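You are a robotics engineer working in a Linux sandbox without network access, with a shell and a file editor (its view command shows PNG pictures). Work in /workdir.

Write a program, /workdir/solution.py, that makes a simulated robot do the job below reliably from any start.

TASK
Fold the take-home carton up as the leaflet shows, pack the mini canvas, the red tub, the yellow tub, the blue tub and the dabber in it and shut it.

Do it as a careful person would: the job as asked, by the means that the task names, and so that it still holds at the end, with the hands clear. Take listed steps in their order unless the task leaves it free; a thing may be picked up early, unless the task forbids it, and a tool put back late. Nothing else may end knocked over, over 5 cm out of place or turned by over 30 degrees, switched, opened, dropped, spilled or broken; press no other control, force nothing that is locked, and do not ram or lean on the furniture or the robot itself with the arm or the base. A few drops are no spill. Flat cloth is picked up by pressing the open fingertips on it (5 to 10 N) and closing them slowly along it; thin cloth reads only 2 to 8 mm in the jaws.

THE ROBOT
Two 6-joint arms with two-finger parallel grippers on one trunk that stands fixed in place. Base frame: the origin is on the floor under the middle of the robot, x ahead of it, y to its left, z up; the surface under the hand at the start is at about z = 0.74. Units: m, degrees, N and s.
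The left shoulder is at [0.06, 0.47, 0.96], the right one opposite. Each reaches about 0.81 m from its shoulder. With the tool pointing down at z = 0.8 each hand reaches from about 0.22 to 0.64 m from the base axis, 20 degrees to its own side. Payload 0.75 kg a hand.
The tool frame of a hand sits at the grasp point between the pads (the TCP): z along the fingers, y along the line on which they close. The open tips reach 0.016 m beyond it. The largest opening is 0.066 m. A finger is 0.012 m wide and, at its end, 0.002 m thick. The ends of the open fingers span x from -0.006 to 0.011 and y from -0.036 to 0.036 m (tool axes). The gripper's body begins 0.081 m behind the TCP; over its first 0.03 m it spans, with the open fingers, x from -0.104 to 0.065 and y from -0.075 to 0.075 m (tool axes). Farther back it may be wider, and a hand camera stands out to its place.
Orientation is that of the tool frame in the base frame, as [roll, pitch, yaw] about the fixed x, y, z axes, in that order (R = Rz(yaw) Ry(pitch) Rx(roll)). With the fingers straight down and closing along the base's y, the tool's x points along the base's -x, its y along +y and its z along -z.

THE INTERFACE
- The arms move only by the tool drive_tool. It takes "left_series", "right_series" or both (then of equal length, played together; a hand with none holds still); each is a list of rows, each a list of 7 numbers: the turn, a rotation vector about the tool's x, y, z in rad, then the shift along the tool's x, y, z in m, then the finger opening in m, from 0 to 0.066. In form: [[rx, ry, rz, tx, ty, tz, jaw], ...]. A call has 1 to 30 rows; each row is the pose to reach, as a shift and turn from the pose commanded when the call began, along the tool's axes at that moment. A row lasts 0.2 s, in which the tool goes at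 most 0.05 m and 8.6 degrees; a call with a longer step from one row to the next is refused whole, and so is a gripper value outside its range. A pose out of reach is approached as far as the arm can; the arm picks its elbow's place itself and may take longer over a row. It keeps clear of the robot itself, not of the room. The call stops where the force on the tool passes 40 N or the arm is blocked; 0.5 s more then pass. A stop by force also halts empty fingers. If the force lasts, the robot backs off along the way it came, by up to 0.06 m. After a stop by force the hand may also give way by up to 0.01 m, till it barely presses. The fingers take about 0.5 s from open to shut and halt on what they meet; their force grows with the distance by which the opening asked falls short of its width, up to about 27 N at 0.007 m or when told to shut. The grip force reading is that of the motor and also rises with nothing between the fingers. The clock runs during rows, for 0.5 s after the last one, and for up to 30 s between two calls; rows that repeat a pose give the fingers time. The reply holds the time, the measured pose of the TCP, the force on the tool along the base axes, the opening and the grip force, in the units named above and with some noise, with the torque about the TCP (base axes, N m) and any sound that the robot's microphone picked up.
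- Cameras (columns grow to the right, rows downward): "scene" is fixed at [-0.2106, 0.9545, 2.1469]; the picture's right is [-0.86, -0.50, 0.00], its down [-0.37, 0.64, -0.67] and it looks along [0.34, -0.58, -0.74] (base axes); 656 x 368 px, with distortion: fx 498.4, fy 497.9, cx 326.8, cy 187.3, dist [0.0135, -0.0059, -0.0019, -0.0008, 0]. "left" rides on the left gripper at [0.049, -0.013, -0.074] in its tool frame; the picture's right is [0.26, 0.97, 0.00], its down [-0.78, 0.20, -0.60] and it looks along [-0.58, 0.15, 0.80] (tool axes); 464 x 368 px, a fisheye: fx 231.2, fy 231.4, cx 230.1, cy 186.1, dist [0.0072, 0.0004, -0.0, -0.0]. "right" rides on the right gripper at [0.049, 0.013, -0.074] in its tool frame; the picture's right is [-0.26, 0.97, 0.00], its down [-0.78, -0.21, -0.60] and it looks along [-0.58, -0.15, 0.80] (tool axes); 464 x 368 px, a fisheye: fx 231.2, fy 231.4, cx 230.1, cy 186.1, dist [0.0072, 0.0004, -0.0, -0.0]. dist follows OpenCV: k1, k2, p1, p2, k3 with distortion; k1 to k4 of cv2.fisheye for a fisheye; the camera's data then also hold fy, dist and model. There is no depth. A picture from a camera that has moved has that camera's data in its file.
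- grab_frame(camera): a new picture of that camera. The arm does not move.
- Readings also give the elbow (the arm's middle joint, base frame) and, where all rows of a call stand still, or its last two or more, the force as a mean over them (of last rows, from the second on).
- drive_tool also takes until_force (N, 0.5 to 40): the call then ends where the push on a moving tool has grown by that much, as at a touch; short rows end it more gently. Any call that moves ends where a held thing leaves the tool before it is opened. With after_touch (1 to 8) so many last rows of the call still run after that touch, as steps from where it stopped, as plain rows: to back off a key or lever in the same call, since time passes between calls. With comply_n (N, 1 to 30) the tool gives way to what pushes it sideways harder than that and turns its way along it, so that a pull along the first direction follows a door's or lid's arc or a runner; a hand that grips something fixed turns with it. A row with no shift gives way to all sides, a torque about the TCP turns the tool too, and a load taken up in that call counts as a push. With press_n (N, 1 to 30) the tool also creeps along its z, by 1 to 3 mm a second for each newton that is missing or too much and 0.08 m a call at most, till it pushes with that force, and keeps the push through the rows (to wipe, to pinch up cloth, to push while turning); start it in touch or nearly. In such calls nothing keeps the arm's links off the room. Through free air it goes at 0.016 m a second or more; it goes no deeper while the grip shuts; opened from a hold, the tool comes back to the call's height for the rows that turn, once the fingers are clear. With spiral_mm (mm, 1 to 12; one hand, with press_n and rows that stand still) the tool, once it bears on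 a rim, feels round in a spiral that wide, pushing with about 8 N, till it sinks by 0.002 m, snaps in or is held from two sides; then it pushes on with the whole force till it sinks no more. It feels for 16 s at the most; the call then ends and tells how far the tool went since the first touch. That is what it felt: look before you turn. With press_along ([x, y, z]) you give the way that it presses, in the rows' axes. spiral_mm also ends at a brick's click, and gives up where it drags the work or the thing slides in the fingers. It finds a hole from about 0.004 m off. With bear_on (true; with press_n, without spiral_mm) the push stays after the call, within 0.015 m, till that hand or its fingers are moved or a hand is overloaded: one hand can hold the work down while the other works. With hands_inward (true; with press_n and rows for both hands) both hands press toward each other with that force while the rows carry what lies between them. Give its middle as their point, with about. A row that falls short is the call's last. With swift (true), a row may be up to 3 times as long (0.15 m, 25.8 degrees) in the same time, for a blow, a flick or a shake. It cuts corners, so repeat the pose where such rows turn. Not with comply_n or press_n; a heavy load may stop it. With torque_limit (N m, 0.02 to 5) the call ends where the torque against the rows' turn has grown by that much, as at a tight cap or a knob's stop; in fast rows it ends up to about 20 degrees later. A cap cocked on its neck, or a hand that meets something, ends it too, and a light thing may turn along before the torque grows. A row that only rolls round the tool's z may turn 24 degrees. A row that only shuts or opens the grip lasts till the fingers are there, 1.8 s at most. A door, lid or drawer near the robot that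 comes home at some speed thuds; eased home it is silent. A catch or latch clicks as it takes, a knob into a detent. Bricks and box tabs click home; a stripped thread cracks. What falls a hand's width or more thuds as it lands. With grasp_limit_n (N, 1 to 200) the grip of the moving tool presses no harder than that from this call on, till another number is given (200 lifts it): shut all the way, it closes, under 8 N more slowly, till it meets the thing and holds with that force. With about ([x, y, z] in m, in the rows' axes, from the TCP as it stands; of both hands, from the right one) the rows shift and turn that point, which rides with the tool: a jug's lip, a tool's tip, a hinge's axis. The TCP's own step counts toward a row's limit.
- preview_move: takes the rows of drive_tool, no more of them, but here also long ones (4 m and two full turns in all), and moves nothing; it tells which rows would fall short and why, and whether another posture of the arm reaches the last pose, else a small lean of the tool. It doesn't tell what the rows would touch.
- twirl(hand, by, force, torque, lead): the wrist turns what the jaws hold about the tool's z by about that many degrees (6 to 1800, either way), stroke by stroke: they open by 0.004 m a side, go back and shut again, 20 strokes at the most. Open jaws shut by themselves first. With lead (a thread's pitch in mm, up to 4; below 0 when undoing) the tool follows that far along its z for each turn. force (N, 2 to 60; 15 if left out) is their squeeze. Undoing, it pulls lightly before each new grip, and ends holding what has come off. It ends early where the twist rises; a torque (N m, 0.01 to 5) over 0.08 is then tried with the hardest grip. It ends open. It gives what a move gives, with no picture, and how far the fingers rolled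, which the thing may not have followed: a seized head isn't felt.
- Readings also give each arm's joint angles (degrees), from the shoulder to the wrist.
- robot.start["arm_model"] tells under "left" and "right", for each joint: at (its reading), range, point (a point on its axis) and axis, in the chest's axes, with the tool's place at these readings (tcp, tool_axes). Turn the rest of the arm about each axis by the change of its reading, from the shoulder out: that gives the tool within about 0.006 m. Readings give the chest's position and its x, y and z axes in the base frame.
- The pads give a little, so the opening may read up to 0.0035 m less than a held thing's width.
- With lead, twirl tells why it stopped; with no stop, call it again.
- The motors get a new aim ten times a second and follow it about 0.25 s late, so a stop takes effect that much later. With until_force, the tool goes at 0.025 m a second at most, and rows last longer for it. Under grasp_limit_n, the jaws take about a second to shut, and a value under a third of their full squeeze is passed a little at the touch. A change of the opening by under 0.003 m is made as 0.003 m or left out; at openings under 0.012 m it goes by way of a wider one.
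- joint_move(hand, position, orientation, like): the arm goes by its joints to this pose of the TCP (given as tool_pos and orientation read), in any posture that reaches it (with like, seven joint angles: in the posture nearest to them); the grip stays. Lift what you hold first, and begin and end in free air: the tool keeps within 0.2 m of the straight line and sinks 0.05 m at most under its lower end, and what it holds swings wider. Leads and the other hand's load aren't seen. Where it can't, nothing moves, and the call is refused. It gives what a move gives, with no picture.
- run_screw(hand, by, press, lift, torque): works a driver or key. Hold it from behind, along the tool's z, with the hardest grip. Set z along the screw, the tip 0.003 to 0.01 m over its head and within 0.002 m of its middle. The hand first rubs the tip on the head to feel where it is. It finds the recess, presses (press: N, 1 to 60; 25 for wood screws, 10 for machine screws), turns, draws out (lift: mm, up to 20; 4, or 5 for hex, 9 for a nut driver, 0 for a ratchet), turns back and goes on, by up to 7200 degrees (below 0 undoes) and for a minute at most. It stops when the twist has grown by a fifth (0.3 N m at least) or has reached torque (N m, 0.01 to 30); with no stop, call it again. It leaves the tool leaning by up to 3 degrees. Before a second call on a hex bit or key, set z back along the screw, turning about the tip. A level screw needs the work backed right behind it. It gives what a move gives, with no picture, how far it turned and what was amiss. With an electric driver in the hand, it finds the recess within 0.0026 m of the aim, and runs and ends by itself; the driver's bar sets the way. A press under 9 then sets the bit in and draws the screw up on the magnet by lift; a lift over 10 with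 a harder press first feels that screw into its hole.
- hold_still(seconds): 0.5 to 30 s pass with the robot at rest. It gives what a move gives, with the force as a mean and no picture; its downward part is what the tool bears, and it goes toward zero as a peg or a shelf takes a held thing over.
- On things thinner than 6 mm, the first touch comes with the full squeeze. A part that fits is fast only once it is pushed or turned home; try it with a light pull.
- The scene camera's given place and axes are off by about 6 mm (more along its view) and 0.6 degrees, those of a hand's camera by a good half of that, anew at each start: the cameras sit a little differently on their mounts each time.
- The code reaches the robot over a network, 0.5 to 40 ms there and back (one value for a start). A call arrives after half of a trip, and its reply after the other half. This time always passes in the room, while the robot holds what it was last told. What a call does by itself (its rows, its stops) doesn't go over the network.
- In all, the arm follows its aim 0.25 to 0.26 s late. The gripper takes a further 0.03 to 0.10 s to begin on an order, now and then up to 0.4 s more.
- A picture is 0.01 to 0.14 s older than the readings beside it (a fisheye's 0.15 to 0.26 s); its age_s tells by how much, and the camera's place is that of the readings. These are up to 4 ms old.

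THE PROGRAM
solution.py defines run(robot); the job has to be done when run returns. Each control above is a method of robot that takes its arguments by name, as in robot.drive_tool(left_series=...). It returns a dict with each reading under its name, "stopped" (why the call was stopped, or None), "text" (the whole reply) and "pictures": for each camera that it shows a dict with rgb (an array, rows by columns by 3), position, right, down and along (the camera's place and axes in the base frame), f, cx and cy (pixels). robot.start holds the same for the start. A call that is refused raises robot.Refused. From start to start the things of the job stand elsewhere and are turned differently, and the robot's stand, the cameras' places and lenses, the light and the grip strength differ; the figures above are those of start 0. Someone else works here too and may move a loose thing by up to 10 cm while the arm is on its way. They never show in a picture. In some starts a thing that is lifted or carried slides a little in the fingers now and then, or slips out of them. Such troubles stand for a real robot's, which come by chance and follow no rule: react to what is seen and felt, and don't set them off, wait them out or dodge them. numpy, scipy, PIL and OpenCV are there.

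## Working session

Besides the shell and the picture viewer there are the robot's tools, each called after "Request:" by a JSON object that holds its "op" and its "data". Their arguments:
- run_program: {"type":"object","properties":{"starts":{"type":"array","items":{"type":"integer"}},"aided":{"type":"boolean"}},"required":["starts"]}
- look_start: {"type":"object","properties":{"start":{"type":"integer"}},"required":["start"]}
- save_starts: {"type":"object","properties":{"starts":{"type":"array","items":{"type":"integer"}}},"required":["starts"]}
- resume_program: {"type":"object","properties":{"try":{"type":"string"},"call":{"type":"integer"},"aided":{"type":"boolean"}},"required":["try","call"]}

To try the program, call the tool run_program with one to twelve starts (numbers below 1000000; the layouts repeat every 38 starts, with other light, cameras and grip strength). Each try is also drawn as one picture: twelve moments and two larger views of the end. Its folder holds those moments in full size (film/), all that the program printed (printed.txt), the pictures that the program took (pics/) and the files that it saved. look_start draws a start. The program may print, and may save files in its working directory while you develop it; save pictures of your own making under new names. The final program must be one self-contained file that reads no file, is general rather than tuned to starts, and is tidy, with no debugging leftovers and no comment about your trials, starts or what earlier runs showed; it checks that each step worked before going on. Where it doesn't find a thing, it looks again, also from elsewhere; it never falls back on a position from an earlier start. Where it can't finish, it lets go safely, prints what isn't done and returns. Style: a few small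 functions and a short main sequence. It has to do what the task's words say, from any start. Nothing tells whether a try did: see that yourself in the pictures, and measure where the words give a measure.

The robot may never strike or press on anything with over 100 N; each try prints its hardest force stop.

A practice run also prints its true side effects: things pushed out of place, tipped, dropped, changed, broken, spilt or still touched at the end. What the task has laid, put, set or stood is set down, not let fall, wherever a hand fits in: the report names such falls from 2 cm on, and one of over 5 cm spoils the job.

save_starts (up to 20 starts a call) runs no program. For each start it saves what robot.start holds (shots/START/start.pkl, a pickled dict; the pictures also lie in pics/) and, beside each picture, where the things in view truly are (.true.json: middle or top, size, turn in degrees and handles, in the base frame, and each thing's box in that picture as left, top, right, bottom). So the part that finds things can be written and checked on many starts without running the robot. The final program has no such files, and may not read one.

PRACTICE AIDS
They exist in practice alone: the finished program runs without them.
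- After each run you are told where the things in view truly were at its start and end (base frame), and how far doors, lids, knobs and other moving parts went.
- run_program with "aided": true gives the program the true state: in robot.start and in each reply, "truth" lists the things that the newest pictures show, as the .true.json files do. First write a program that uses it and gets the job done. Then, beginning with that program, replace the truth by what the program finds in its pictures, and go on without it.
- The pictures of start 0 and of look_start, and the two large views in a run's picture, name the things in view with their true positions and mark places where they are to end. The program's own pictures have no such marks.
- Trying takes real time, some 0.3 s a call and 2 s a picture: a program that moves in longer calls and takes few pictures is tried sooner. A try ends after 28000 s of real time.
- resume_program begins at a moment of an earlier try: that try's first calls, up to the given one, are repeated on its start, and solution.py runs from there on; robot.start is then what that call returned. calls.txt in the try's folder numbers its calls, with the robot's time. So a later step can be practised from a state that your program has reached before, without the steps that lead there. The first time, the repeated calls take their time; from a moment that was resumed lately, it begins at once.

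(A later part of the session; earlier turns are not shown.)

```bash
cd /workdir; cat src/06_find.py src/07_rig.py
```

```text
# ---------------------------------------------------------------- Finding things by their colours

# By how much redder (a), yellower (b) and brighter (v) than the table they are, in logarithms.
COLOURS = dict(table=lambda a, b, v: (abs(a) < .035) & (abs(b) < .08) & (v < .3),
               card=lambda a, b, v: ((a > .04) | (v > .3)) & (a < .18) & (abs(b) < .16),
               board=lambda a, b, v: (a > .2) & (a < .55) & (b > .08) & (b < .65),
               wood=lambda a, b, v: (a > .2) & (a < .55) & (b > .15) & (b < .65) & (v > -.36),
               dark=lambda a, b, v: (a < .2) & (abs(b) < .25) & (v < -.45),
               red=lambda a, b, v: a > .62,
               yellow=lambda a, b, v: (a > 0) & (a < .5) & (b > .7),
               blue=lambda a, b, v: (a < .12) & (b < -.33),
               sky=lambda a, b, v: (a < .06) & (b < -.09) & (b > -.42) & (v > -.2),
               grass=lambda a, b, v: (a < .17) & (b > .35))


def prism(outline, low, high): return np.array([(x, y, z) for x, y in outline for z in (low, high)]) / 1000
def block(x0, x1, y0, y1, low, high): return prism(itertools.product((x0, x1), (y0, y1)), low, high)
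def carton_shape(angles): return [('card', apply(F, prism(PANELS[name][3] * 1000, 0, CARD * 1000))) for name, F in fold(angles).items()]


TUB = prism([(18 * cosd(a), 18 * sind(a)) for a in range(0, 360, 30)], 0, 20)
BOARD = block(-120, 120, -45, 45, 0, 6)
BOARD_HULL = hull(BOARD[::2, :2])
SHAPES = {'mini canvas': [('sky', block(-35, 35, 4, 25, 16, 16)), ('grass', block(-35, 35, -25, 2, 16, 16))],
          'red tub': [('red', TUB)], 'yellow tub': [('yellow', TUB)], 'blue tub': [('blue', TUB)],
          'dabber': [('wood', block(-45, 24, -7.5, 7.5, 8.5, 8.5)), ('dark', block(26, 45, -8, 8, 8.5, 8.5))]}


def table_tint(views):
    """The table's colour in one camera: the greener of the plain greys ahead."""
    ahead, found = np.array([*itertools.product(np.arange(0.36, 0.75, 0.006), np.arange(-0.6, 0.6, 0.006), [TABLE_Z])]), []
    for view in views:
        uv = view.camera.project(ahead, view.eye)
        u, v = uv[norm(uv - view.camera.centre) < 175].astype(int).T
        colour = cv2.blur(view.log, (3, 3))[v, u]
        colour = colour[(colour.min(1) > 4.2) & (np.ptp(colour, axis=1) < 0.4)]
        green = colour[:, 1] - colour[:, 0]
        found.append(colour[green.argsort()[int(0.6 * len(green)):]])
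    colour = np.vstack(found)
    return np.median(colour - colour.mean(1, keepdims=True), 0)


def evidence(view, colour):
    """For each pixel 1 where it has this colour, -1 where it has another and 0 where that can't be told."""
    c = cv2.GaussianBlur(view.log, (0, 0), 0.8) - view.camera.tint
    a, b, v = c[..., 0] - c[..., 1], c[..., 1] - c[..., 2], c.mean(2)
    table = COLOURS['table'](a, b, 0) & (view.blind == 0) & (view.rgb.max(2) < 240)
    v = v - np.median(v[table] if table.sum() > 2000 else v[view.blind == 0] - 0.3)
    unknown = (view.fingers > 0) | COLOURS['dark'](a, b, v + 0.25) & (colour != 'dark')
    return np.where(unknown, 0, 2. * COLOURS[colour](a, b, v) - 1).astype(np.float32)


def plan_view(view, colour, centre, cells, size):
    """The evidence for a colour as it falls on the level plane through centre; rows run along x."""
    k = np.arange(-cells, cells + 1) * size
    uv = view.camera.project(centre + np.stack(np.broadcast_arrays(k[:, None], k, 0.), -1), view.eye).astype(np.float32)
    return cv2.remap(evidence(view, colour), uv[..., 0], uv[..., 1], cv2.INTER_LINEAR)


def find(views, shape, near, reach, yaws, size):
    """Where on the level of near a shape's coloured parts match these views best: a score of up to 1, and the pose."""
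    points, colours = np.vstack([part for _, part in shape]), {colour for colour, _ in shape}
    centre, cells = near + Z * np.median(points[:, 2]), int(reach / size)
    half = int((norm(points[:, :2]).max() + 0.6 * np.ptp(points[:, 2])) / size) + 8
    plans, best = [{colour: plan_view(view, colour, centre, cells + half, size) for colour in colours} for view in views], (-np.inf, None)
    for yaw in yaws:
        sums = dict.fromkeys(colours, 0)
        for view, plan in zip(views, plans):
            eye, masks = view.eye[:3, 3], {colour: np.zeros((2 * half + 1,) * 2, np.float32) for colour in colours}
            for colour, part in shape:
                rays = part @ rot(Z, yaw).T + near - eye
                cast = (eye - centre + rays * (centre[2] - eye[2]) / np.minimum(rays[:, 2:], -0.02)) / size + half
                cv2.fillConvexPoly(masks[colour], cv2.convexHull((cast[:, 1::-1] * 16).astype(np.int32)), 1, shift=4)
            whole = np.max([*masks.values()], 0)
            around = cv2.dilate(whole, np.ones((11, 11))) - whole
            for colour, mask in masks.items():
                sums[colour] += np.array([cv2.matchTemplate(seen, area / (area.sum() + 1e-3), cv2.TM_CCORR)
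                                          for area in (mask, around) for seen in (np.maximum(plan[colour], 0), abs(plan[colour]))])
        each = [hit / (seen + 0.15) - (spilt + 0.05) / (seen_around + 0.1) for hit, seen, spilt, seen_around in sums.values()]
        score = (np.mean(each, 0) + np.min(each, 0)) / 2
        if score.max() > best[0]:
            i, j = np.unravel_index(score.argmax(), score.shape)
            best = score.max(), pose(rot(Z, yaw), near + size * np.array([i - cells, j - cells, 0]))
    return best


def table_edge(views):
    """How far ahead the table begins."""
    rows = sum(plan_view(view, 'table', np.array([0.3, 0, TABLE_Z]), 125, 0.004) for view in views).sum(1)
    return 0.3 + (np.convolve(rows, [1] * 6 + [-1] * 6, 'same')[90:150].argmax() - 35.5) * 0.004


# ---------------------------------------------------------------- Moving the soft arms
# A row is a true pose of the tool, a finger opening and the force with which the hand is to push there.

STIFFNESS = np.radians([58, 175, 150, 60, 37, 10])
FRICTION = np.array([0.2, 0.85, 0.5, 0.6, 0.35, 0.75])
SAG = np.array([0, -0.25, 0.1, 0, 0, 0])
PARK = {hand: pose(downward(Y), [0.33, 0, 0.93] + 0.33 * OUTWARD[hand]) for hand in HANDS}


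class Arm:
    """One arm's readings and commands."""

    def __init__(self, hand, reply):
        self.hand, self.jaw, self.load = hand, OPEN, None
        self.take(reply)
        self.restart()

    def take(self, reply):
        turn, place, joints, force, self.gap, self.grip = (
            reply[f'{self.hand}_{key}'] for key in ('orientation', 'tool_pos', 'joint angles', 'wrist_force', 'finger_gap', 'grasp_force'))
        self.read = pose(Rotation.from_euler('xyz', turn, degrees=True).as_matrix(), place)
        self.q, self.force = np.delete(joints, 2) * SENSE[self.hand], np.array(force)

    def restart(self):
        self.command, self.goal, self.aimed, self.push = self.read, self.read, self.q, STILL
        self.slack, self.trim = np.zeros(6), np.zeros(6)

    def opening(self):
        return self.jaw if self.load else OPEN

    def catch_up(self, share=1., most=2):
        """Adds to the next commands what the arm has fallen short by."""
        J = jacobian(self.hand, self.q)[:, :6] * np.repeat([0.1, 1], 3)[:, None]
        miss = np.r_[0.1 * turn_between(self.read, self.goal), (self.goal - self.read)[:3, 3]]
        short = np.degrees(np.linalg.solve(J.T @ J + 1e-4 * np.eye(6), J.T @ miss))
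        self.trim, self.aimed = self.trim + np.clip(share * short, -most, most), self.aimed - short

    def order(self, T, push):
        """The pose to command so that the arm comes to T, in spite of its friction, while it pushes with this force."""
        q = np.clip(self.aimed + (solve(self.hand, T) - self.aimed + 180) % 360 - 180, *JOINT_RANGE)
        self.slack = np.clip(self.slack + (q - self.aimed) / 0.3, -1, 1)
        self.aimed, self.goal, self.push = q, T, push
        give = self.slack * FRICTION + SAG + self.trim + push @ jacobian(self.hand, q)[3:, :6] / STIFFNESS
        return chain(self.hand, np.clip(q + give, *JOINT_RANGE))[0]


def way_points(starts, goals):
    """Even steps from one set of poses to another, turning as the joints would."""
    ends = {hand: (starts[hand], T, solve(hand, starts[hand]), solve(hand, T)) for hand, T in goals.items()}
    size = max(max(abs(q1 - q0).max() / 18, norm((B - A)[:3, 3]) / 0.07, norm(turn_between(A, B)) / 0.3) for A, B, q0, q1 in ends.values())
    return [{hand: pose(chain(hand, q0 + (q1 - q0) * t)[0][:3, :3], (A + (B - A) * t)[:3, 3]) for hand, (A, B, q0, q1) in ends.items()}
            for t in np.linspace(0, 1, int(size + 1.95))[1:]]


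class Rig:
    """The robot, and what is known of the things in front of it."""

    def __init__(self, robot):
        self.robot, self.belief = robot, Belief()
        self.arm = {hand: Arm(hand, robot.start) for hand in HANDS}
        self.camera = {hand: Camera(robot.start['pictures'][hand], arm.read, arm.gap) for hand, arm in self.arm.items()}
        self.near_edge, self.far_edge, self.boards, self.things = 0., 0.615, [], {}
        self.clicks, self.locked, self.outcomes = 0, {}, [{}]
        self.doing, self.tried = None, collections.Counter()

    def tool(self, hand): return self.belief.true_tool(hand, self.arm[hand].read, self.arm[hand].q)
    def wanted(self, hand): return self.belief.true_tool(hand, self.arm[hand].goal, self.arm[hand].aimed)
    def as_read(self, hand, T): return self.belief.true_tool(hand, T, solve(hand, T), -1)
    def angle(self, *names): return sum(self.belief.angles()[name] for name in names)
    def wait(self, seconds): self.take(self.robot.hold_still(seconds=seconds))

    def take(self, reply):
        """Notes a reply; an arm's errors drift as it moves and as its load changes."""
        self.clicks += sum(line.count('click') for line in reply['text'].split('\n') if 'heard' in line)
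        for hand, arm in self.arm.items():
            q, force = arm.q, arm.force
            arm.take(reply)
            moved = abs(arm.q - q)
            unrest = min(moved.max() / 3, 1) + norm(arm.force - force) / 15 * (moved.max() > 0.15)
            drift = np.radians(0.006 * moved + unrest * np.array([0.05, 0.05, 0.07, 0.2, 0.2, 0.2]))
            self.belief.loosen(Belief.ARM[hand], [*drift, *[min(moved.max(), 30) * 2e-5] * 3])

    def views(self, hands):
        time.sleep(0.25)
        return [View(self.robot.grab_frame(camera=hand)['pictures'][hand]['rgb'], self.camera[hand], self.arm[hand]) for hand in hands]

    def adopt(self, views, beliefs):
        """Takes over the one of these beliefs that fits the views best, if it fits at all."""
        best = max((belief.seeing(views) for belief in beliefs), key=lambda belief: belief.score)
        self.told(views, beliefs, best) #dev
        if best.share > 0.5:
            self.belief = best
        for view in views:
            view.eye = self.belief.eye(view)
        return self.belief is best

    def look(self, *hands, guesses=({},)):
        return self.adopt(self.views(hands), [self.belief.guessing(guess) for guess in guesses])

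    def check(self, *hands, guesses=({},)):
        if not self.look(*hands, guesses=guesses):
            raise Upset('the carton does not look as expected')

    def room(self, hand, T, panels=(), beside=()):
        """The least distance in mm from an arm to the table, the robot's stand, the leaflet, these panels and the other arm."""
        centres, radii = balls(hand, T)
        x, y, z = centres.T
        gaps = [z - TABLE_Z, np.hypot(np.clip(x - 0.183, 0, 1), np.clip(z - 0.83, 0, 1)),
                np.maximum(self.far_edge + 0.36 * (z - TABLE_Z) - x, abs(y) - 0.22)]
        for frame, bounds in zip(panels, HULLS):
            p = apply(inv(frame), centres)
            gaps.append(np.hypot(np.clip(beyond(bounds, p), 0, None), p[:, 2]))
        gaps += [(norm(centres[:, None] - others) - sizes).min(1) - 0.015 for others, sizes in beside]
        return 1000 * (np.min(gaps, 0) - radii).min()

    def off_boards(self, points):
        """The least distance in mm from these points to the boards and what lies on them."""
        gaps = [np.maximum(beyond(BOARD_HULL, apply(inv(board), points)), points[:, 2] - TABLE_Z - 0.026).min() for board in self.boards]
        return 1000 * min(gaps, default=1)

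    def send(self, rows, **options):
        """Plays rows of commanded pose and opening, split so that no step and no call is too long."""
        even, limit = {hand: [] for hand in rows}, 3 if options.get('swift') else 1
        for step in zip(*(zip([(self.arm[hand].command,)] + series, series) for hand, series in rows.items())):
            count = int(max(max(norm((b[0] - a[0])[:3, 3]) / 0.049, norm(turn_between(a[0], b[0])) / 0.148) for a, b in step) / limit) + 1
            for hand, (a, b) in zip(rows, step):
                even[hand] += [(between(a[0], b[0], (i + 1) / count), b[1]) for i in range(count)]
        for first in range(0, len(even[hand]), 30):
            call = {}
            for hand, series in even.items():
                arm, part = self.arm[hand], series[first:first + 30]
                local = [(inv(arm.command) @ T, float(np.clip(jaw, 0, OPEN))) for T, jaw in part]
                call[hand + '_series'] = [[*Rotation.from_matrix(T[:3, :3]).as_rotvec().tolist(), *T[:3, 3].tolist(), jaw] for T, jaw in local]
                arm.command, arm.jaw = part[-1]
            try:
                reply = self.robot.drive_tool(**call, **options)
                self.take(reply)
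                trouble = reply['stopped'] or 'out of reach' in reply['text'] and 'a pose was out of reach'
            except self.robot.Refused as refusal:
                trouble = str(refusal)
            if trouble:
                for hand in rows:
                    self.arm[hand].restart()
                raise Upset(trouble)

    def drive(self, plans, step=0.03, turn=7., jaws_first=False, **options):
        """Takes each hand through its rows, all together and in even steps."""
        rows, knots = {hand: [] for hand in plans}, []
        jaws_first = jaws_first and any(abs(plan[0][1] - self.arm[hand].jaw) > 0.008 for hand, plan in plans.items())
        for hand, plan in plans.items():
            arm = self.arm[hand]
            rows[hand] += [(arm.command, plan[0][1])] * bool(jaws_first)
            line = [(arm.goal, plan[0][1] if jaws_first else arm.jaw, arm.push)] + [(self.as_read(hand, T), jaw, push) for T, jaw, push in plan]
            knots.append(zip(line, line[1:]))
        for ends in zip(*knots):
            count = int(max(max(norm((b[0] - a[0])[:3, 3]) / step, np.degrees(norm(turn_between(a[0], b[0]))) / turn) for a, b in ends)) + 1
            for (hand, (a, b)), t in itertools.product(zip(plans, ends), np.arange(1, count + 1) / count):
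                rows[hand].append((self.arm[hand].order(between(a[0], b[0], t), a[2] + (b[2] - a[2]) * t), a[1] + (b[1] - a[1]) * t))
        self.send(rows, **options)

    def enter(self, rows, within=0.002):
        """Brings hands exactly to these rows, which lie in free air."""
        self.drive({hand: [row] for hand, row in rows.items()}, jaws_first=True, grasp_limit_n=200)
        off = [hand for hand, row in rows.items() if norm(apply(row[0], TIP) - apply(self.tool(hand), TIP)) > within
               or norm(turn_between(self.tool(hand), row[0])) > 15 * within]
        for hand in off:
            self.arm[hand].catch_up()
        if off:
            self.drive({hand: [rows[hand]] for hand in off})

    def above(self, T, height):
        """A pose raised by at least height in mm, and so far that open fingers clear the card."""
        card = self.belief.points()
        lacking = [card[norm(card[:, :2] - tip[:2]) < 0.04, 2].max(initial=0) + 0.015 - tip[2] for tip in fingertips(T, OPEN)]
        return raised(T, max(height, 1000 * max(lacking)))

    def travel(self, goals):
        """Up, across and down through free air, as high and as wide of the other hand as it takes. A hand without a goal parks."""
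        goals, starts = {**PARK, **goals}, {hand: self.wanted(hand) for hand in HANDS}
        card, panels = self.belief.points(), self.belief.frames()

        def aloft(hand, T, higher, wider):
            line = np.linspace(apply(starts[hand], TIP), apply(goals[hand], TIP), 12)
            ceiling = card[norm(card[:, None, :2] - line[:, :2]).min(1) < 0.07, 2].max(initial=0.795) + 0.035 + higher
            return shifted(T, Z * max(0, ceiling - apply(T, TIP)[2]) + wider * OUTWARD[hand])

        routes = []
        for detour in ((0, 0), (0, 0.04), (0.04, 0), (0.04, 0.04), (0.04, 0.09), (0.09, 0.09)):
            up, over = ({hand: aloft(hand, T, *detour) for hand, T in poses.items()} for poses in (starts, goals))
            across = way_points(up, over)
            play = min((self.room(hand, at[hand], panels, [balls(other(hand), at[other(hand)])]) for at in across[:-1] for hand in HANDS), default=99)
            routes.append((play, way_points(starts, up) + across + way_points(over, goals) if len(across) > 1 else way_points(starts, goals)))
            if play > 8:
                break
        route = max(routes, key=lambda option: option[0])[1] or [goals]
        for arm in self.arm.values():
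            arm.trim = np.zeros(6)
        self.drive({hand: [(at[hand], arm.opening(), STILL) for at in route] for hand, arm in self.arm.items()}, 0.1, 22, swift=True)

    def withdraw(self, hands=HANDS):
        """Lifts hands straight off the work and opens them."""
        plans = {}
        for hand in hands:
            arm, T = self.arm[hand], self.wanted(hand)
            clear = self.above(T, 0)
            top = raised(clear, max(0, 1000 * (TABLE_Z + 0.1 - apply(clear, TIP)[2])))
            if (top - T)[2, 3] > 0.004 or arm.jaw < arm.opening():
                arm.trim = np.zeros(6)
                plans[hand] = [(between(T, clear, 0.15), arm.jaw, STILL), (clear, arm.jaw, STILL), (top, arm.opening(), STILL)]
        if plans:
            self.drive(plans, 0.045)

    def retreat(self):
        """Lets go of the card and lifts both hands after an upset, and brings the commands back in step with the arms."""
        for _ in range(3):
            try:
                plans = {}
                for hand, arm in self.arm.items():
                    T, arm.trim = self.tool(hand), np.zeros(6)
                    jaw = arm.jaw if arm.load or arm.gap < 0.0015 else max(arm.jaw, arm.gap + 0.016)
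                    plans[hand] = [(raised(T, mm), jaw, STILL) for mm in (0, 0, 15, max(15, 1000 * (0.87 - T[2, 3])))]
                self.drive(plans)
                for hand, arm in self.arm.items():
                    q = np.clip(solve(hand, arm.read), *JOINT_RANGE)
                    T = chain(hand, q)[0]
                    turn, like = Rotation.from_matrix(T[:3, :3]).as_euler('xyz', degrees=True), np.insert(q * SENSE[hand], 2, 0)
                    self.take(self.robot.joint_move(hand=hand, position=T[:3, 3].tolist(), orientation=turn.tolist(), like=like.tolist()))
                    arm.restart()
                    arm.command = T
                return
            except (Upset, self.robot.Refused):
                continue
```

```bash
cd /workdir; cat src/08_plan.py
```

```text
# ---------------------------------------------------------------- Choosing how the hands stand

LEANS = (-30, -18, -8, 8, 18, 30)


class Stance:
    """A hand astride a crease. Places are in mm: x outward from the crease, y along it, z up from the parent panel.
    The hand leans along the crease and tilts across it; side says which finger is the outer one."""

    def __init__(self, rig, hand, name, along, lean, tilt, side):
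        self.rig, self.hand, self.name, self.along, self.lean, self.tilt, self.side = rig, hand, name, along, lean, tilt, side
        self.key, self.frame, self.score = (rig.doing, hand, name, lean, side), None, -np.inf

    def locate(self, panels):
        parent, point, axis, _ = PANELS[self.name]
        out = np.cross(Z, axis)
        self.frame = panels[NAMES.index(parent)] @ pose(np.column_stack([out, -axis, Z]), point + abs(axis) * self.along / 1000 + Z * CARD / 2)

    def look(self, guesses=({},)):
        self.rig.look(self.hand, guesses=guesses)
        self.locate(self.rig.belief.frames())

    def enter(self, row):
        self.rig.enter({self.hand: row})

    def axes(self, tilt=0.):
        return rot(Y, -self.tilt - tilt) @ rot(X, self.lean) @ downward(self.side * X)

    def row(self, finger, x, z, gap, tilt=0., push=STILL, y=0., jaw=None):
        """Puts the inner (-1) or outer (1) fingertip, or their middle (0), at a place; tilt leans the wrist inward."""
        R = self.axes(tilt)
        corner = TIP + [-0.0049 * np.clip(R[2, 0] * 12, -1, 1), finger * self.side * gap / 2000, 0]
        return self.frame @ pose(R, np.array([x, y, z]) / 1000 - R @ corner), max(0, gap if jaw is None else jaw) / 1000, self.frame[:3, :3] @ push

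    def bulge(self, finger, toward, depth):
        """How far the finger's last stretch stands out from its tip in a direction."""
        R = self.axes()
        foot = 3.7 - 4.9 * np.clip(R[2, 0] * 12, -1, 1)
        corners = [(x - foot, finger * self.side * y, -d) for d in (0, depth) for x in (-1.2 - .346 * d, 8.6 + .209 * d) for y in (.092 * d, 2.2 + .406 * d)]
        return (corners @ R.T @ toward).max()


def some(rows):
    return [rows[k] for k in sorted({round(k) for k in np.linspace(0, len(rows) - 1, 6)})]


def ease(hand, rows):
    """A score for how far these rows keep the arm from its limits; it is good above 4 and doubtful below 0."""
    play = comfort(hand, [row[0] for row in rows])
    return min(15, play, 4 * play - 9)


def choose(rig, hand, name, path, alongs, tilts=(0,), leans=LEANS, cost=0.12, beside=(), later=None):
    """The stance in which a path leaves the arm the most play. Early places and tilts, small leans and untried stances are preferred."""
    panels, hurdles = rig.belief.frames(), rig.belief.guessing(later or {}).frames()
    beside, best = [balls(other(hand), row[0]) for row in beside], None
    for along, tilt, lean, side in itertools.product(alongs, tilts, sorted(leans, key=abs), (1, -1)):
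        stance, bar = Stance(rig, hand, name, along, lean, tilt, side), best.score if best else -np.inf
        price = cost * abs(lean) + min(2, 20 * cost) * tilts.index(tilt) + abs(along - alongs[0]) / 20 + 3 * rig.tried[stance.key]
        if 15 - price < bar:
            continue
        stance.locate(panels)
        rows = some(path(stance))
        price += abs(solve(hand, rows[0][0]) - rig.arm[hand].q).max() / 100
        stance.score = ease(hand, rows) - price
        for T, gap, _ in rows:
            if stance.score > bar:
                stance.score = min(stance.score, min(rig.room(hand, T, hurdles, beside), rig.off_boards(fingertips(T, gap)) - 6) / 2 - price)
        best = stance if stance.score > bar else best
    return best


def approach(rig, places):
    """Brings the open hands over the first rows of their stances, by so many mm, and checks the carton from there."""
    rig.tried.update(stance.key for stance in places)
    print(' stances', *[f'{s.name} {s.hand[0]} along {s.along:.0f} lean {s.lean} tilt {s.tilt} side {s.side} score {s.score:.1f};' for s in places]) #dev
    rig.travel({stance.hand: rig.above(row[0], height) for stance, (row, height) in places.items()})
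    rig.check(*(stance.hand for stance in places))
    for stance in places:
        stance.locate(rig.belief.frames())


def bear(rig, hand, row, reading):
    """Presses down at a row till the arm's force reading is about that; returns the push that it took."""
    arm = rig.arm[hand]
    force = max(2, norm(arm.push))
    for _ in range(4):
        more = np.clip(0.6 * (reading - norm(arm.force)), -3, min(7, 22 - force))
        if abs(more) < 1.5:
            break
        force += more
        rig.drive({hand: [(*row[:2], -force * Z)]})
    return force


class Team:
    """One hand works at a crease while the shut fingertips of the other hold the carton down on the table.
    hold gives a crease, places along it and a distance inside it for that hand."""

    def __init__(self, rig, hand, name, path, alongs, hold, hold_tilts=(0, 15, -15, 30, -30, 42, -42), later=None, **ranges):
        self.rig, self.hand, self.arm, self.force = rig, hand, rig.arm[hand], 0.
        self.inside = hold[2] if callable(hold[2]) else lambda stance: hold[2]

        def spot(stance): return [stance.row(1, -self.inside(stance), 0, 0)]
        def holder(beside): return choose(rig, other(hand), hold[0], spot, hold[1], hold_tilts, (-42, -30, -15, 0, 15, 30, 42), 0.03, beside, later)

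        self.holder = holder(())
        for _ in range(2):
            self.worker = choose(rig, hand, name, path, alongs, beside=spot(self.holder), later=later, **ranges)
            self.holder = holder(some(path(self.worker)))
            if self.worker.score > 5:
                break
        self.score = min(self.worker.score, self.holder.score, 500 * (apply(self.held()[0], TIP)[0] - rig.near_edge - 0.006))

    def held(self, height=0., force=0., push=STILL):
        return *self.holder.row(1, -self.inside(self.holder), height, 0)[:2], -force * Z - 0.55 * push * [1, 1, 0]

    def begin(self, row, height=40):
        """Brings the working hand over its first row, and presses the carton down."""
        approach(self.rig, {self.worker: (row, height), self.holder: (self.held(), 65)})
        self.rig.drive({self.holder.hand: [self.held(35), self.held(8), self.held(0, 4)]}, jaws_first=True, grasp_limit_n=200)
        self.force = bear(self.rig, self.holder.hand, self.held(), 27)
        self.worker.look()

    def work(self, rows, every=99, tag='', **options):
        """Drives the working hand under load, so many rows at a time, and braces the carton against it."""
        for k in range(0, len(rows), every):
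            if k and norm(self.arm.force) < 22:
                self.arm.catch_up(0.7, 3)
            part = rows[k:k + every]
            self.rig.drive({self.hand: part, self.holder.hand: [self.held(0, self.force, row[2]) for row in part]}, **options)
            if tag: self.rig.state(tag, self.hand, self.holder.hand) #dev
        self.arm.trim = np.zeros(6)
```

```bash
cd /workdir; cat src/09_fold.py
```

```text
# ---------------------------------------------------------------- Folding
# Each action first plans and yields its score; only if it is taken further does it move the arms. Before it touches the
# carton it tells the rig which crease angles it may leave behind.

CREASE_MOMENT = 170.


def moment(angle, rest):
    """What it takes, in N mm, to hold a crease at an angle."""
    return CREASE_MOMENT * np.clip((angle - rest) / (14 + max(rest, 0) / 1.5), 0, 1)


def span(name):
    return SPAN[name.rstrip('LR')]


def expect(rig, name, *angles, **others):
    rig.outcomes = [{name: angle, **others} for angle in angles]


def moved(move, row, push=STILL):
    return move @ row[0], row[1], move[:3, :3] @ row[2] + push


def swung(rig, name, row, angle, share=1., held=None):
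    """A row carried round a crease that lies on the table; the hand turns about its fingertip by a share of the angle."""
    carton, held = rig.belief.carton(), apply(row[0], TIP) if held is None else held
    point, axis = apply(carton, PANELS[name][1]), carton[:3, :3] @ PANELS[name][2]
    turn, part = rot(axis, angle), rot(axis, angle * share)
    return pose(part @ row[0][:3, :3], point + turn @ (held - point) + part @ (row[0][:3, 3] - held)), row[1], turn @ row[2]


def grip_row(st, radius, gap=0., clear=0.):
    """The fingers on both faces of a standing flap."""
    angle = st.rig.angle(st.name)
    p = (radius + clear) * way(angle)
    return st.row(0, p.real, p.imag - 1.4, gap, angle - 90)


def slide(rig, target):
    """Puts a fingertip into two opposite notches of the flat blank, and takes it over the table between them."""
    notches = {'left': ('back', -104, 54.5, 8.5, 17), 'right': ('front', 94.6, 57.7, 13, 9)}

    def row(st, out, height, force=0.):
        _, along, seat, dx, dy = notches[st.hand]
        k = st.along / along
        return st.row(0, seat + out * dx, height, 0, y=k * out * dy, push=-force * np.array([0.84, 0.54 * k, 1]))

    def stance(hand, k, beside=()):
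        def path(st): return [moved(m, row(st, 0.5, 0)) for m in (np.eye(4), target @ inv(rig.belief.carton()))]
        st = choose(rig, hand, notches[hand][0], path, [k * notches[hand][1]], (0, -12, -24, -34), (-30, -15, 0, 15, 30), 0.08, beside)
        before, after = (apply(T, TIP)[0] - rig.near_edge for T, _, _ in path(st))
        st.score -= 30 * (before < 0.01 and after > max(-0.01, before))
        return st, path(st)

    pairs = [(right, stance('left', k, rows)[0]) for k in (1, -1) for right, rows in [stance('right', k)]]
    both = max(pairs, key=lambda pair: min(st.score for st in pair))
    yield min(st.score for st in both) if max(rig.belief.angles().values()) < 25 else -np.inf
    approach(rig, {st: (row(st, 1, 0), 50) for st in both})
    rig.enter({st.hand: row(st, 1, 10) for st in both}, 0.003)
    rig.drive({st.hand: [row(st, 1, -2.8, 0.5), row(st, 0.5, -2.8, 1.5), row(st, 0, -2.8, 2)] for st in both})
    move = target @ inv(rig.belief.carton())
    drag = {hand: unit((move @ rig.wanted(hand) - rig.wanted(hand))[:3, 3]) for hand in HANDS}
    rig.drive({st.hand: [moved(move, row(st, 0, -2.8, 2), drag[st.hand])] for st in both}, 0.012, 2.5)
    rig.belief = rig.belief.placed(target)
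    rig.drive({st.hand: [moved(move, row(st, *at)) for at in ((0.25, -1), (0.7, 4), (0.7, 15))] for st in both})


def carry(rig, target):
    """Takes the carton by a standing side and draws it over the table."""
    def path(st):
        move, held = target @ inv(rig.belief.carton()), grip_row(st, 26)
        over = [moved(raised(m, 3), held) for m in (np.eye(4), move)] + [moved(move, held)]
        return [grip_row(st, 26, 30)], [held] * 2, over, [moved(move, grip_row(st, 26, 30, clear)) for clear in (0, 40)]

    st = max((choose(rig, hand, name, lambda st: sum(path(st), []), [along], cost=0.05) for name in ('sideL', 'sideR') if rig.angle(name) > 55
              for hand, along in (('right', 20), ('left', 45))), key=lambda st: st.score)
    yield st.score
    approach(rig, {st: (path(st)[0][0], 40)})
    first, grip, over, off = path(st)
    st.enter(first[0])
    rig.drive({st.hand: grip}, grasp_limit_n=16)
    rig.drive({st.hand: over}, 0.015, 3)
    rig.belief = rig.belief.placed(target)
    rig.drive({st.hand: off})


def overhangs(rig, name, along):
    """Whether a flap's free edge lies well beyond the table's near edge at this place."""
    _, point, axis, _ = PANELS[name]
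    edge = point + (abs(axis) * along + np.cross(Z, axis) * span(name)) / 1000
    return apply(rig.belief.carton(), edge)[0] < rig.near_edge - 0.01


def edge_row(st, angle, inward=0., down=0., back=0., lift=0., free=0.):
    """The outer finger's pad against a flap's cut edge, with the tip as far below it as there is room for."""
    edge, under = ((span(st.name) - 1.4j) * way(max(0, a)) for a in (angle, st.rig.angle(st.name)))
    overlap = max(min(13, under.imag + 1.4 + free), np.interp(angle, [42, 72], [0, 13]))
    x = edge.real + back + overlap * np.tan(np.radians(max(-12, angle - 90)))
    return st.row(1, x, edge.imag - 1.4 - overlap + lift, 62, push=np.array([-inward, 0, -down]))


def tip_up(rig, name, edge, hand, alongs, hold, top=37, force=5.5):
    """Holds a flap flat and lifts the blank's opposite edge by friction, which starts that flap's crease."""
    def at(st, *push, **place): return edge_row(st, rig.angle(edge), *push, **place)

    def arc(st, angles, push):
        row = at(st, push)
        return [swung(rig, name, row, -angle, 0.5, fingertips(*row[:2])[int(st.side > 0)]) for angle in angles]

    team = Team(rig, hand, edge, lambda st: arc(st, (0, top / 2, top), 0), alongs, hold, tilts=(-7,), leans=(-16, -8, 0, 8, 16), cost=0.8)
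    yield team.score
    st, arm, push = team.worker, team.arm, force + 1
    team.begin(at(st, back=5, lift=5))
    st.enter(at(st, back=6, lift=5))
    st.look()
    st.enter(at(st, back=5, lift=4))
    expect(rig, name, 2, 10, 22, **{edge: rig.angle(edge)})
    team.work([at(st, 0, 1, 4), at(st, 0, 2, -1), at(st, push, 2), at(st, push, 2)], tag='edge')
    for angles in np.array_split(np.r_[0, 0.5, 1, 2, np.arange(4, top, 4)], 3):
        push += np.clip(0.8 * (force - arm.grip), -2, 2.5)
        team.work(arc(st, angles, push), tag='tip')
        if arm.grip < 1:
            break
    else:
        team.work(arc(st, np.linspace(top - 6, 8, 4), 0.7 * push))
    away = shifted(rig.wanted(hand), st.frame[:3, 0] * 0.012)
    team.work([(away, arm.jaw, STILL), (raised(away, 3), arm.jaw, STILL)])


def rock(rig, name, handle, hand, alongs, hold, top=38, share=1.):
    """Holds a panel flat and tips the rest of the carton up by a standing flap, which starts that panel's crease."""
    def path(st):
        def arc(*angles): return [swung(rig, name, grip_row(st, 24), -angle, share) for angle in angles]
        up = arc(*np.linspace(5, top, 6), 0.7 * top, 0.35 * top)
        return [grip_row(st, 24, 30)], [grip_row(st, 24)] * 2, up, arc(4, 0) + [grip_row(st, 24, 30), grip_row(st, 24, 30, 40)]

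    team = Team(rig, hand, handle, lambda st: sum(path(st), []), alongs, hold, (0, -15, 15))
    yield team.score
    team.begin(path(team.worker)[0][0])
    first, grip, up, down = path(team.worker)
    team.worker.enter(first[0])
    expect(rig, name, 2, 10, 22, **{handle: rig.angle(handle)})
    team.work(grip, grasp_limit_n=12, tag='grip')
    team.work(up, tag='rock')
    rig.drive({team.holder.hand: [team.held(0, 2), team.held(10), team.held(60)]})
    rig.drive({hand: down})


def scoop(rig, name, hand, alongs, hold):
    """Gets under a started flap's edge and stands it up."""
    team = Team(rig, hand, name, lambda st: [edge_row(st, angle) for angle in (0, 45, 100)], alongs, hold,
                tilts=(-7,), leans=(-25, -16, -8, 0, 8, 16, 25), cost=0.3)
    yield min(team.score, next(lay(rig, name, hand, alongs, hold))) if name == 'sideR' else team.score
    st, length = team.worker, span(name)
    free = 7 * overhangs(rig, name, st.along)
    def at(*where, **place): return edge_row(st, *where, **place, free=free)

    team.begin(at(rig.angle(name), back=5, lift=5 + free))
    start = rig.angle(name)
    push, down = np.interp(start, [2, 20], [8.5, 5]), 1.5 * (start < 12 and not free)
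    st.enter(at(start, back=6, lift=4))
    expect(rig, name, 3, 14, 28, 45, 58)
    team.work([at(start, 0, down, 4), at(start, 0, down, -1), at(start, push, down), at(start, push, down)], tag='edge')
    team.work([at(start + more, push) for more in (2, 5, 9, 13, 17, 22)], tag='scoop')
    if team.arm.grip > 0.8:
        team.work([at(angle, np.interp(angle, [22, 45, 70], [push, 0.7 * push, 3.5])) for angle in steps(start + 28, 100, 7)], 6, tag='scoop')
        team.work([st.row(1, 12, length, 62), st.row(1, 25, length + 14, 62), st.row(1, length + 8, length + 10, 62)])
    else:
        team.work([at(start + 30, 0, 0, 4), at(start + 20, 0, 0, 14, 3)])


def lay(rig, name, hand, alongs, hold):
    """Presses a raised flap right over with the back of the shut fingers, so that it springs back to about upright."""
    length, top = span(name), min(174, 160 + 6 * rig.tried['lay'])

    def path(st, start):
        def at(angle, load=1., back=0., lift=0.):
            tilt = np.clip((angle - 80) / 2, max(st.tilt, -12), 18)
            face = max(angle, 112 + tilt)
            p = (length - 1.4j) * way(angle) - np.interp(angle, [90, 130], [17, 9]) * way(face) + 2.2 * sind(face)
            force = load * moment(angle, start) / length / cosd(face - angle) * np.interp(angle, [125, 135], [1, 1.25])
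            return st.row(-1, p.real + back, p.imag - 1.4 + lift, 0, tilt - st.tilt, force * np.array([-sind(face), 0, cosd(face)]))
        return at(start, 0, 8), [at(angle) for angle in (*steps(start, top, 11), top)], [at(130, 0.4), at(95, 0), at(85, 0, 6, 25)]

    team = Team(rig, hand, name, lambda st: path(st, 50)[1], alongs, hold, tilts=(-10, 0))
    yield team.score
    team.begin(path(team.worker, rig.angle(name))[0])
    first, over, back = path(team.worker, rig.angle(name))
    team.worker.enter(first)
    ears = {ear + name[-1]: -8 for ear in ('fear', 'bear') if name.startswith('side')}
    expect(rig, name, 8, 45, 65, 85, 98, **ears)
    team.work(over, 4, tag='lay')
    if ears:
        rig.wait(3.5)
    team.work(back)


def fold_ear(rig, name, hand, height=21):
    """The inner finger walks an ear round its crease, then the jaws press it toward the side wall."""
    side, tight = 'side' + name[-1], name.startswith('bear') or rig.tried['fold_ear']
    along = 93.3 if name.startswith('bear') else -93.3
    on = Y * np.sign(along) * (1 if name[-1] == 'R' else -1)

    def path(st):
        wall, start = rig.angle(side), rig.angle(name)
        up, out = np.array([cosd(wall), 0, sind(wall)]), np.array([sind(wall), 0, -cosd(wall)])

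        def at(angle, load=1., lift=0.):
            radius, face = np.interp(angle, [0, 70, 130], [47, 39, 37]), cosd(angle) * out + sind(angle) * on
            p = (height + lift) * up + radius * (cosd(angle) * on - sind(angle) * out) + face * (1.4 + st.bulge(-1, -face, 44 - height))
            force = -load * 0.3 * moment(angle, start) / radius * (face if angle < 95 else 1.3 * on)
            return st.row(-1, p[0], p[2] - 1.4, np.clip(4 - p @ out + np.interp(angle, [70, 110], [15, 0]), 12, 66), push=force, y=p[1])

        inside, gap = height * up - 5 * out, 7 if tight else 16.5
        pinch = st.row(-1, inside[0] + 7 - gap, inside[2] - 1.4, gap, y=-31 * on[1], jaw=0 if tight else gap)
        return [at(start - 14, 0)] + [at(angle) for angle in steps(start, 135, 13)], [pinch] * 2, [at(135, 0.7), at(110, 0.3), at(80, 0), at(75, 0, 35)]

    def prop(st): return 1.4 + st.bulge(1, X, 46 / cosd(st.lean)) - 47 * cosd(84)

    team = Team(rig, hand, side, lambda st: sum(path(st)[:2], []), [along], (side, [-k * along for k in (0.6, 0.4, 0.8)], prop), (0, -15, 12),
                tilts=(-15, -8, 0), leans=(-42, *LEANS, 42))
    yield team.score
    team.begin(path(team.worker)[0][0])
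    around, pinch, back = path(team.worker)
    team.worker.enter(around[0])
    expect(rig, name, -8, 20, 45, 68, 88, **{side: rig.angle(side)})
    team.work(around[1:], 6, tag=name)
    for _ in range(4):
        team.work(pinch, grasp_limit_n=16, tag='pinch')
        if team.arm.gap < pinch[0][1] + 0.002 or team.arm.grip > 12:
            break
    if tight:
        rig.wait(1.5)
    team.work(back)


def lip_row(st, wall, lip, overlap, tilt, gap, inward=0., down=0., back=0.):
    """The inner fingertip on the outside of what hangs on a wall (the front's lip or the lid), by overlap short of its end.
    The outer one stands by gap behind the wall; with no gap the fingers are shut."""
    top, length = (SPAN['top'], SPAN['inner']) if st.name == 'front' else (0, SPAN['lid'])
    edge, slope = SPAN[st.name] * way(wall) + top * way(wall + lip / 2) + (length - 1.4j) * way(wall + lip), max(wall + lip, 112 + tilt)
    p = edge - min(overlap, (edge.imag - 2) / max(sind(slope), 0.01)) * way(slope) + back
    gap = 0 if gap is None else np.clip(gap + (1.4 + (p * way(-wall)).imag) / sind(wall - tilt), 0, 64)
    return st.row(-1, p.real, p.imag - 1.4, gap, tilt, np.array([-inward, 0, -down]))


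# Arguments of lip_row: wall, lip, overlap, tilt, gap, inward, down.
ROLL = [(30, 12, 16, -38, None, 0, 0), (44, 26, 16, -38, None, 1, 0), (54, 42, 16, -42, None, 1.5, 0), (60, 60, 16, -48, None, 2, 1),
        (62, 72, 15, -50, 8, 2, 1), (72, 64, 14, -52, 0, 3, 1), (82, 56, 13, -54, 0, 3, 1), (89, 52, 13, -54, 0, 3, 1),
        (90, 65, 16, -46, 0, 2, 3), (89, 80, 19, -38, 0, 0, 4), (88, 92, 24, -30, 0, 0, 5), (89, 108, 25, -18, 0, 0, 7), (90, 125, 17, -6, 0, 1, 6)]
RAISE = [(30, 20, 22, -45, None, 0.5, 0), (55, 12, 22, -45, None, 0.5, 0), (72, 10, 30, -48, None, 0.5, 0), (78, 10, 100, -50, None, 0.5, 0)]
UPRIGHT = [(78, 5, 160, -55, None, 1, 0), (78, 0, 197, -55, None, 2, 0), (90, 0, 197, -55, None, 4, 0)]
OVER = [(88, 12, 100, -50, None, 1.5, 0), (88, 28, 100, -48, None, 1.5, 0.5), (88, 42, 110, -45, None, 1.2, 1.3),
        (88, 55, 128, -34, 8, 1.2, 2.3), (89, 64, 133, -26, 3, 0.8, 2.9), (89, 70, 134, -21, 1, 0.8, 3.1)]
TRAY = dict.fromkeys(('sideL', 'sideR', 'fearL', 'fearR', 'front', 'top', 'inner'), 90)
CLOSED = dict.fromkeys(('bearL', 'bearR', 'back', 'lid', 'wingL', 'wingR', 'flap'), 90)


def roll_path(st):
    """The inner finger turns the lip over, the outer one stands the wall up, and the inner one rolls the lip down and hooks its edge."""
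    wall, lip = st.rig.angle('front'), st.rig.angle('top', 'inner')
    if lip < 60:
        rows = [lip_row(st, wall, lip, 16, -38, None, back=back) for back in (10, 0)]
        rows += [lip_row(st, *row) for row in ROLL if row[0] + row[1] > min(wall + lip + 10, 125)]
    elif lip < 140:
        behind = [(27 - 5j) * way(wall) + 40 * way(45), (27 - 5j) * way(wall)] + [(27 - 1.4j) * way(angle) for angle in (68, 80, 90)]
        rows = [st.row(1, p.real, p.imag, 66, -45, -push * X) for p, push in zip(behind, (0, 0, 3, 5, 6.5))]
        rows += [lip_row(st, 90, lip + more, 34, -48, 0, 6, down) for more, down in ((-14, 0), (5, 7))] + [lip_row(st, *row) for row in ROLL[-2:]]
    else:
        rows = [st.row(-1, -38, z, 50) for z in (60, 28)]
    return rows + [st.row(-1, -29.6, z, 31, push=np.array([-1, 0, -down]), jaw=30) for z, down in ((20, 6), (10, 6), (1, 4), (0, 3))]


def roll_front(rig):
    """Stands the front wall up, rolls it over the ears and squeezes it till its tabs click into their slots."""
    team = Team(rig, 'right', 'front', roll_path, [0], ('front', [0, -20, 20, -40, 40], 150), leans=(-18, -8, 0, 8))
    yield team.score
    st, arm = team.worker, team.arm
    def astride(z, gap, down=0.): return st.row(0, -3.4, z, gap, push=-down * Z)
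    def squeeze(jaw): team.work([st.row(1, 1.4, 0, max(9.6, arm.gap * 1000 - 3), push=-2 * Z, jaw=jaw)] * 2, grasp_limit_n=200, tag=f'jaw {jaw:.1f}')

    team.begin(roll_path(st)[0])
    first, *over = roll_path(st)
    st.enter(first)
    rig.outcomes = [TRAY] + [dict(zip(('front', 'top', 'inner'), angles)) for angles in ((80, 75, 65), (60, 60, 45), (50, 40, 20), (30, 15, 8), (10, 0, 0))]
    team.work(over, 2, tag='over')
    team.work([st.row(1, 1.4, 0, jaw, push=-2 * Z) for jaw in (25, 20, 16)], tag='pinch')
    while arm.gap > 0.0091 and arm.jaw > 0.002:
        squeeze(arm.jaw * 1000 - 3.1)
    for jaw in min(8.6, arm.gap * 1000) + np.array([0.4, -2.8, 0.4]):
        squeeze(jaw)
    team.work([astride(0, 14, 2), astride(0, 24, 2), astride(4, 24), astride(50, 30), astride(85, 66)], tag='up')
    st.look(rig.outcomes)
    if rig.angle('front', 'top', 'inner') > 250:
        st.enter(astride(58, 0))
        team.work([astride(49, 0, 4)])
        bear(rig, st.hand, astride(48, 0), 30)
        team.work([astride(50, 0), astride(60, 0)])


def lift_lid(rig, top=62):
    """Takes the near wing and lifts the lid by it, so that it stays off the table."""
    def path(st):
        up = [swung(rig, 'back', grip_row(st, 20), angle, 0.6) for angle in (*np.linspace(5, top, 9), 0.7 * top, 0.4 * top)]
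        return [grip_row(st, 20, 30)], [grip_row(st, 20)] * 2, up, [swung(rig, 'back', grip_row(st, 20, 30, clear), 0.4 * top, 0.6) for clear in (0, 0, 50)]

    team = Team(rig, 'left', 'wingL', lambda st: sum(path(st), []), [190], ('sideL', [-30, -10], 91), leans=(-25, -15, 15, 25))
    yield team.score
    team.begin(path(team.worker)[0][0])
    first, grip, up, off = path(team.worker)
    team.worker.enter(first[0])
    rig.outcomes = [dict(back=back, lid=lid, wingL=rig.angle('wingL')) for back, lid in ((0, 0), (10, -2), (5, 12), (20, 0))]
    team.work(grip, grasp_limit_n=10, tag='grip')
    team.work(up, tag='lid')
    team.work(off)


def lid_path(st, rest=()):
    """The shut fingers get under the lid's end, raise it, and slide down its outside."""
    wall, lid = st.rig.angle('back'), st.rig.angle('lid')
    rows = [lip_row(st, wall, lid, 22, -45, None, back=back) for back in (18, 0)]
    return rows + [lip_row(st, *row) for row in (*RAISE, *rest) if row[0] + row[1] > min(wall + lid + 8, 140) or row in UPRIGHT]


def raise_back(rig):
    """Stands the back wall up against its ears, and lets it come back as far as it will."""
    team = Team(rig, 'left', 'back', lambda st: lid_path(st, UPRIGHT), [0], ('sideL', [-30, -10], 91), later=dict(back=90, lid=45), leans=(0, *LEANS))
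    yield team.score
    st = team.worker
    team.begin(lid_path(st)[0], 50)
    first, *rows = lid_path(st, UPRIGHT)
    st.enter(first)
    rig.outcomes = [dict(back=back, lid=lid) for back, lid in ((45, 0), (33, 0), (40, 15), (20, 15), (8, 35), (10, 0))]
    team.work(rows, 3, tag='raise')
    rig.wait(2.5)
    team.work([rows[-3], st.row(-1, 130, 70, 0, -55), st.row(-1, 230, 140, 0, -45), st.row(-1, 230, 200, 0, -35)])


def tuck_row(st, lift, angle, rest):
    """The shut fingertips on the outside of the lid's flap, with the lid ajar by lift degrees."""
    p = SPAN['lid'] * way(lift) - 193 + 46.6j + (28 + 3.5j) * way(lift - angle)
    return st.row(1, p.real, p.imag, 0, -48, np.array([-0.85 * moment(angle, rest) / 29, 0, -1.0 * (angle > rest)]))


def shut(rig):
    """The left hand swings the lid over; the right one backs the carton, tucks the flap in and presses the lid home."""
    def stop(st, x=1.4, z=38, push=0.): return st.row(1, x, z, 0, -45, -push * X)
    def on_top(x, z, down=0.): return front.row(1, x, z, 0, -30, -down * Z)
    def on_lid(angle, inward=0.5, down=3.2, tilt=-20): return lip_row(back, 89, angle, 134, tilt, 0, inward, down)
    def behind(row, off): return on_lid(lid - 13 * off, norm(row[2][:2]) + 0.5, 3.2 * max(0, 1 - 2 * off), -20 - 14 * off)

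    front = choose(rig, 'right', 'front', lambda st: [stop(st), tuck_row(st, 15, 60, 60), st.row(1, -25, 52, 0, -30)], [0], leans=(-18, -8, 0, 8, 18))
    back = choose(rig, 'left', 'back', lambda st: lid_path(st, OVER), [0], leans=(0, *LEANS), later=dict(back=90, lid=90))
    yield min(front.score, back.score)
    approach(rig, {front: (stop(front, 8), 40), back: (lid_path(back)[0], 50)})
    first, *rows = lid_path(back, OVER)
    rig.enter({'right': stop(front, 6), 'left': first})
    front.enter(stop(front, 2.5))
    sprung = [dict(back=a, lid=b, flap=rig.angle('flap')) for a, b in ((82, 80), (70, 70), (55, 55), (50, 35), (45, 15), (42, 0))]
    rig.outcomes = [CLOSED, *({**CLOSED, 'lid': 84, name: 35} for name in ('wingL', 'wingR', 'flap')), *sprung]
    for k in range(0, len(rows), 2):
        rig.drive({'left': rows[k:k + 2], 'right': [stop(front, 2, push=0.5)] * len(rows[k:k + 2])})
        rig.arm['left'].catch_up(0.4, 1)
        rig.state('shut', 'left', 'right') #dev
    lid, rest = 70, rig.angle('flap')
    rig.drive({'right': [stop(front, 30), front.row(1, 50, 90, 60, -45)]})
    for _ in range(3):
        rig.belief = rig.belief.guessing(dict(back=89, lid=lid, bearL=90, bearR=90), 3)
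        rig.look('right', guesses=[dict(lid=lid + more, flap=rest) for more in (-14, -6, 2, 9)])
        short = 161 - rig.angle('back', 'lid')
        if short < 3:
            break
        lid += min(short, 7)
        rig.drive({'left': [on_lid(lid)]})
    mark(rig, 'over') #dev
    for st in (front, back):
        st.locate(rig.belief.frames())
    lift, rest = 180 - rig.angle('back', 'lid'), rig.angle('flap')
    front.enter(tuck_row(front, lift, rest - 18, rest))
    rig.state('first', 'right', 'left') #dev
    angles = steps(rest, 112, 10)
    rows = [tuck_row(front, np.interp(angle, [rest, 95], [lift, 18]), angle, rest) for angle in angles]
    rig.drive({'right': rows, 'left': [behind(row, np.clip((angle - rest - 5) / 25, 0, 1)) for row, angle in zip(rows, angles)]})
    rig.state('tuck', 'right', 'left') #dev
    rows = [tuck_row(front, lift, 94 + lift, rest) for lift in (16, 14, 12, 10, 9)]
    rig.drive({'right': rows, 'left': [behind(row, 1) for row in rows]})
    rig.state('tuck', 'right', 'left') #dev
    rig.drive({'right': [rows[-1]] * 2, 'left': [on_lid(lid + 4, 4, 2), on_lid(lid + 10, 4, 5)]})
    rig.state('in', 'right', 'left') #dev
    for rows in ([stop(front, -6, 53, 2), stop(front, 12, 68)], [on_top(10, 100), on_top(-22, 95)], [on_top(-22, 49, 4)], [on_top(-22, 48, 10)]):
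        rig.drive({'right': rows, 'left': [on_lid(lid + 10, 1, 5)] * len(rows)})
        rig.state('press', 'right', 'left') #dev
    rig.wait(4)
    rig.belief = rig.belief.guessing(CLOSED)
    rig.drive({'left': [back.row(1, 8, 60, 56, -20), back.row(1, 40, 120, 56, -20)]})
    rig.state('left off', 'left') #dev
    rig.drive({'right': [on_top(-22, 52), on_top(-20, 65), on_top(30, 110)]})
```

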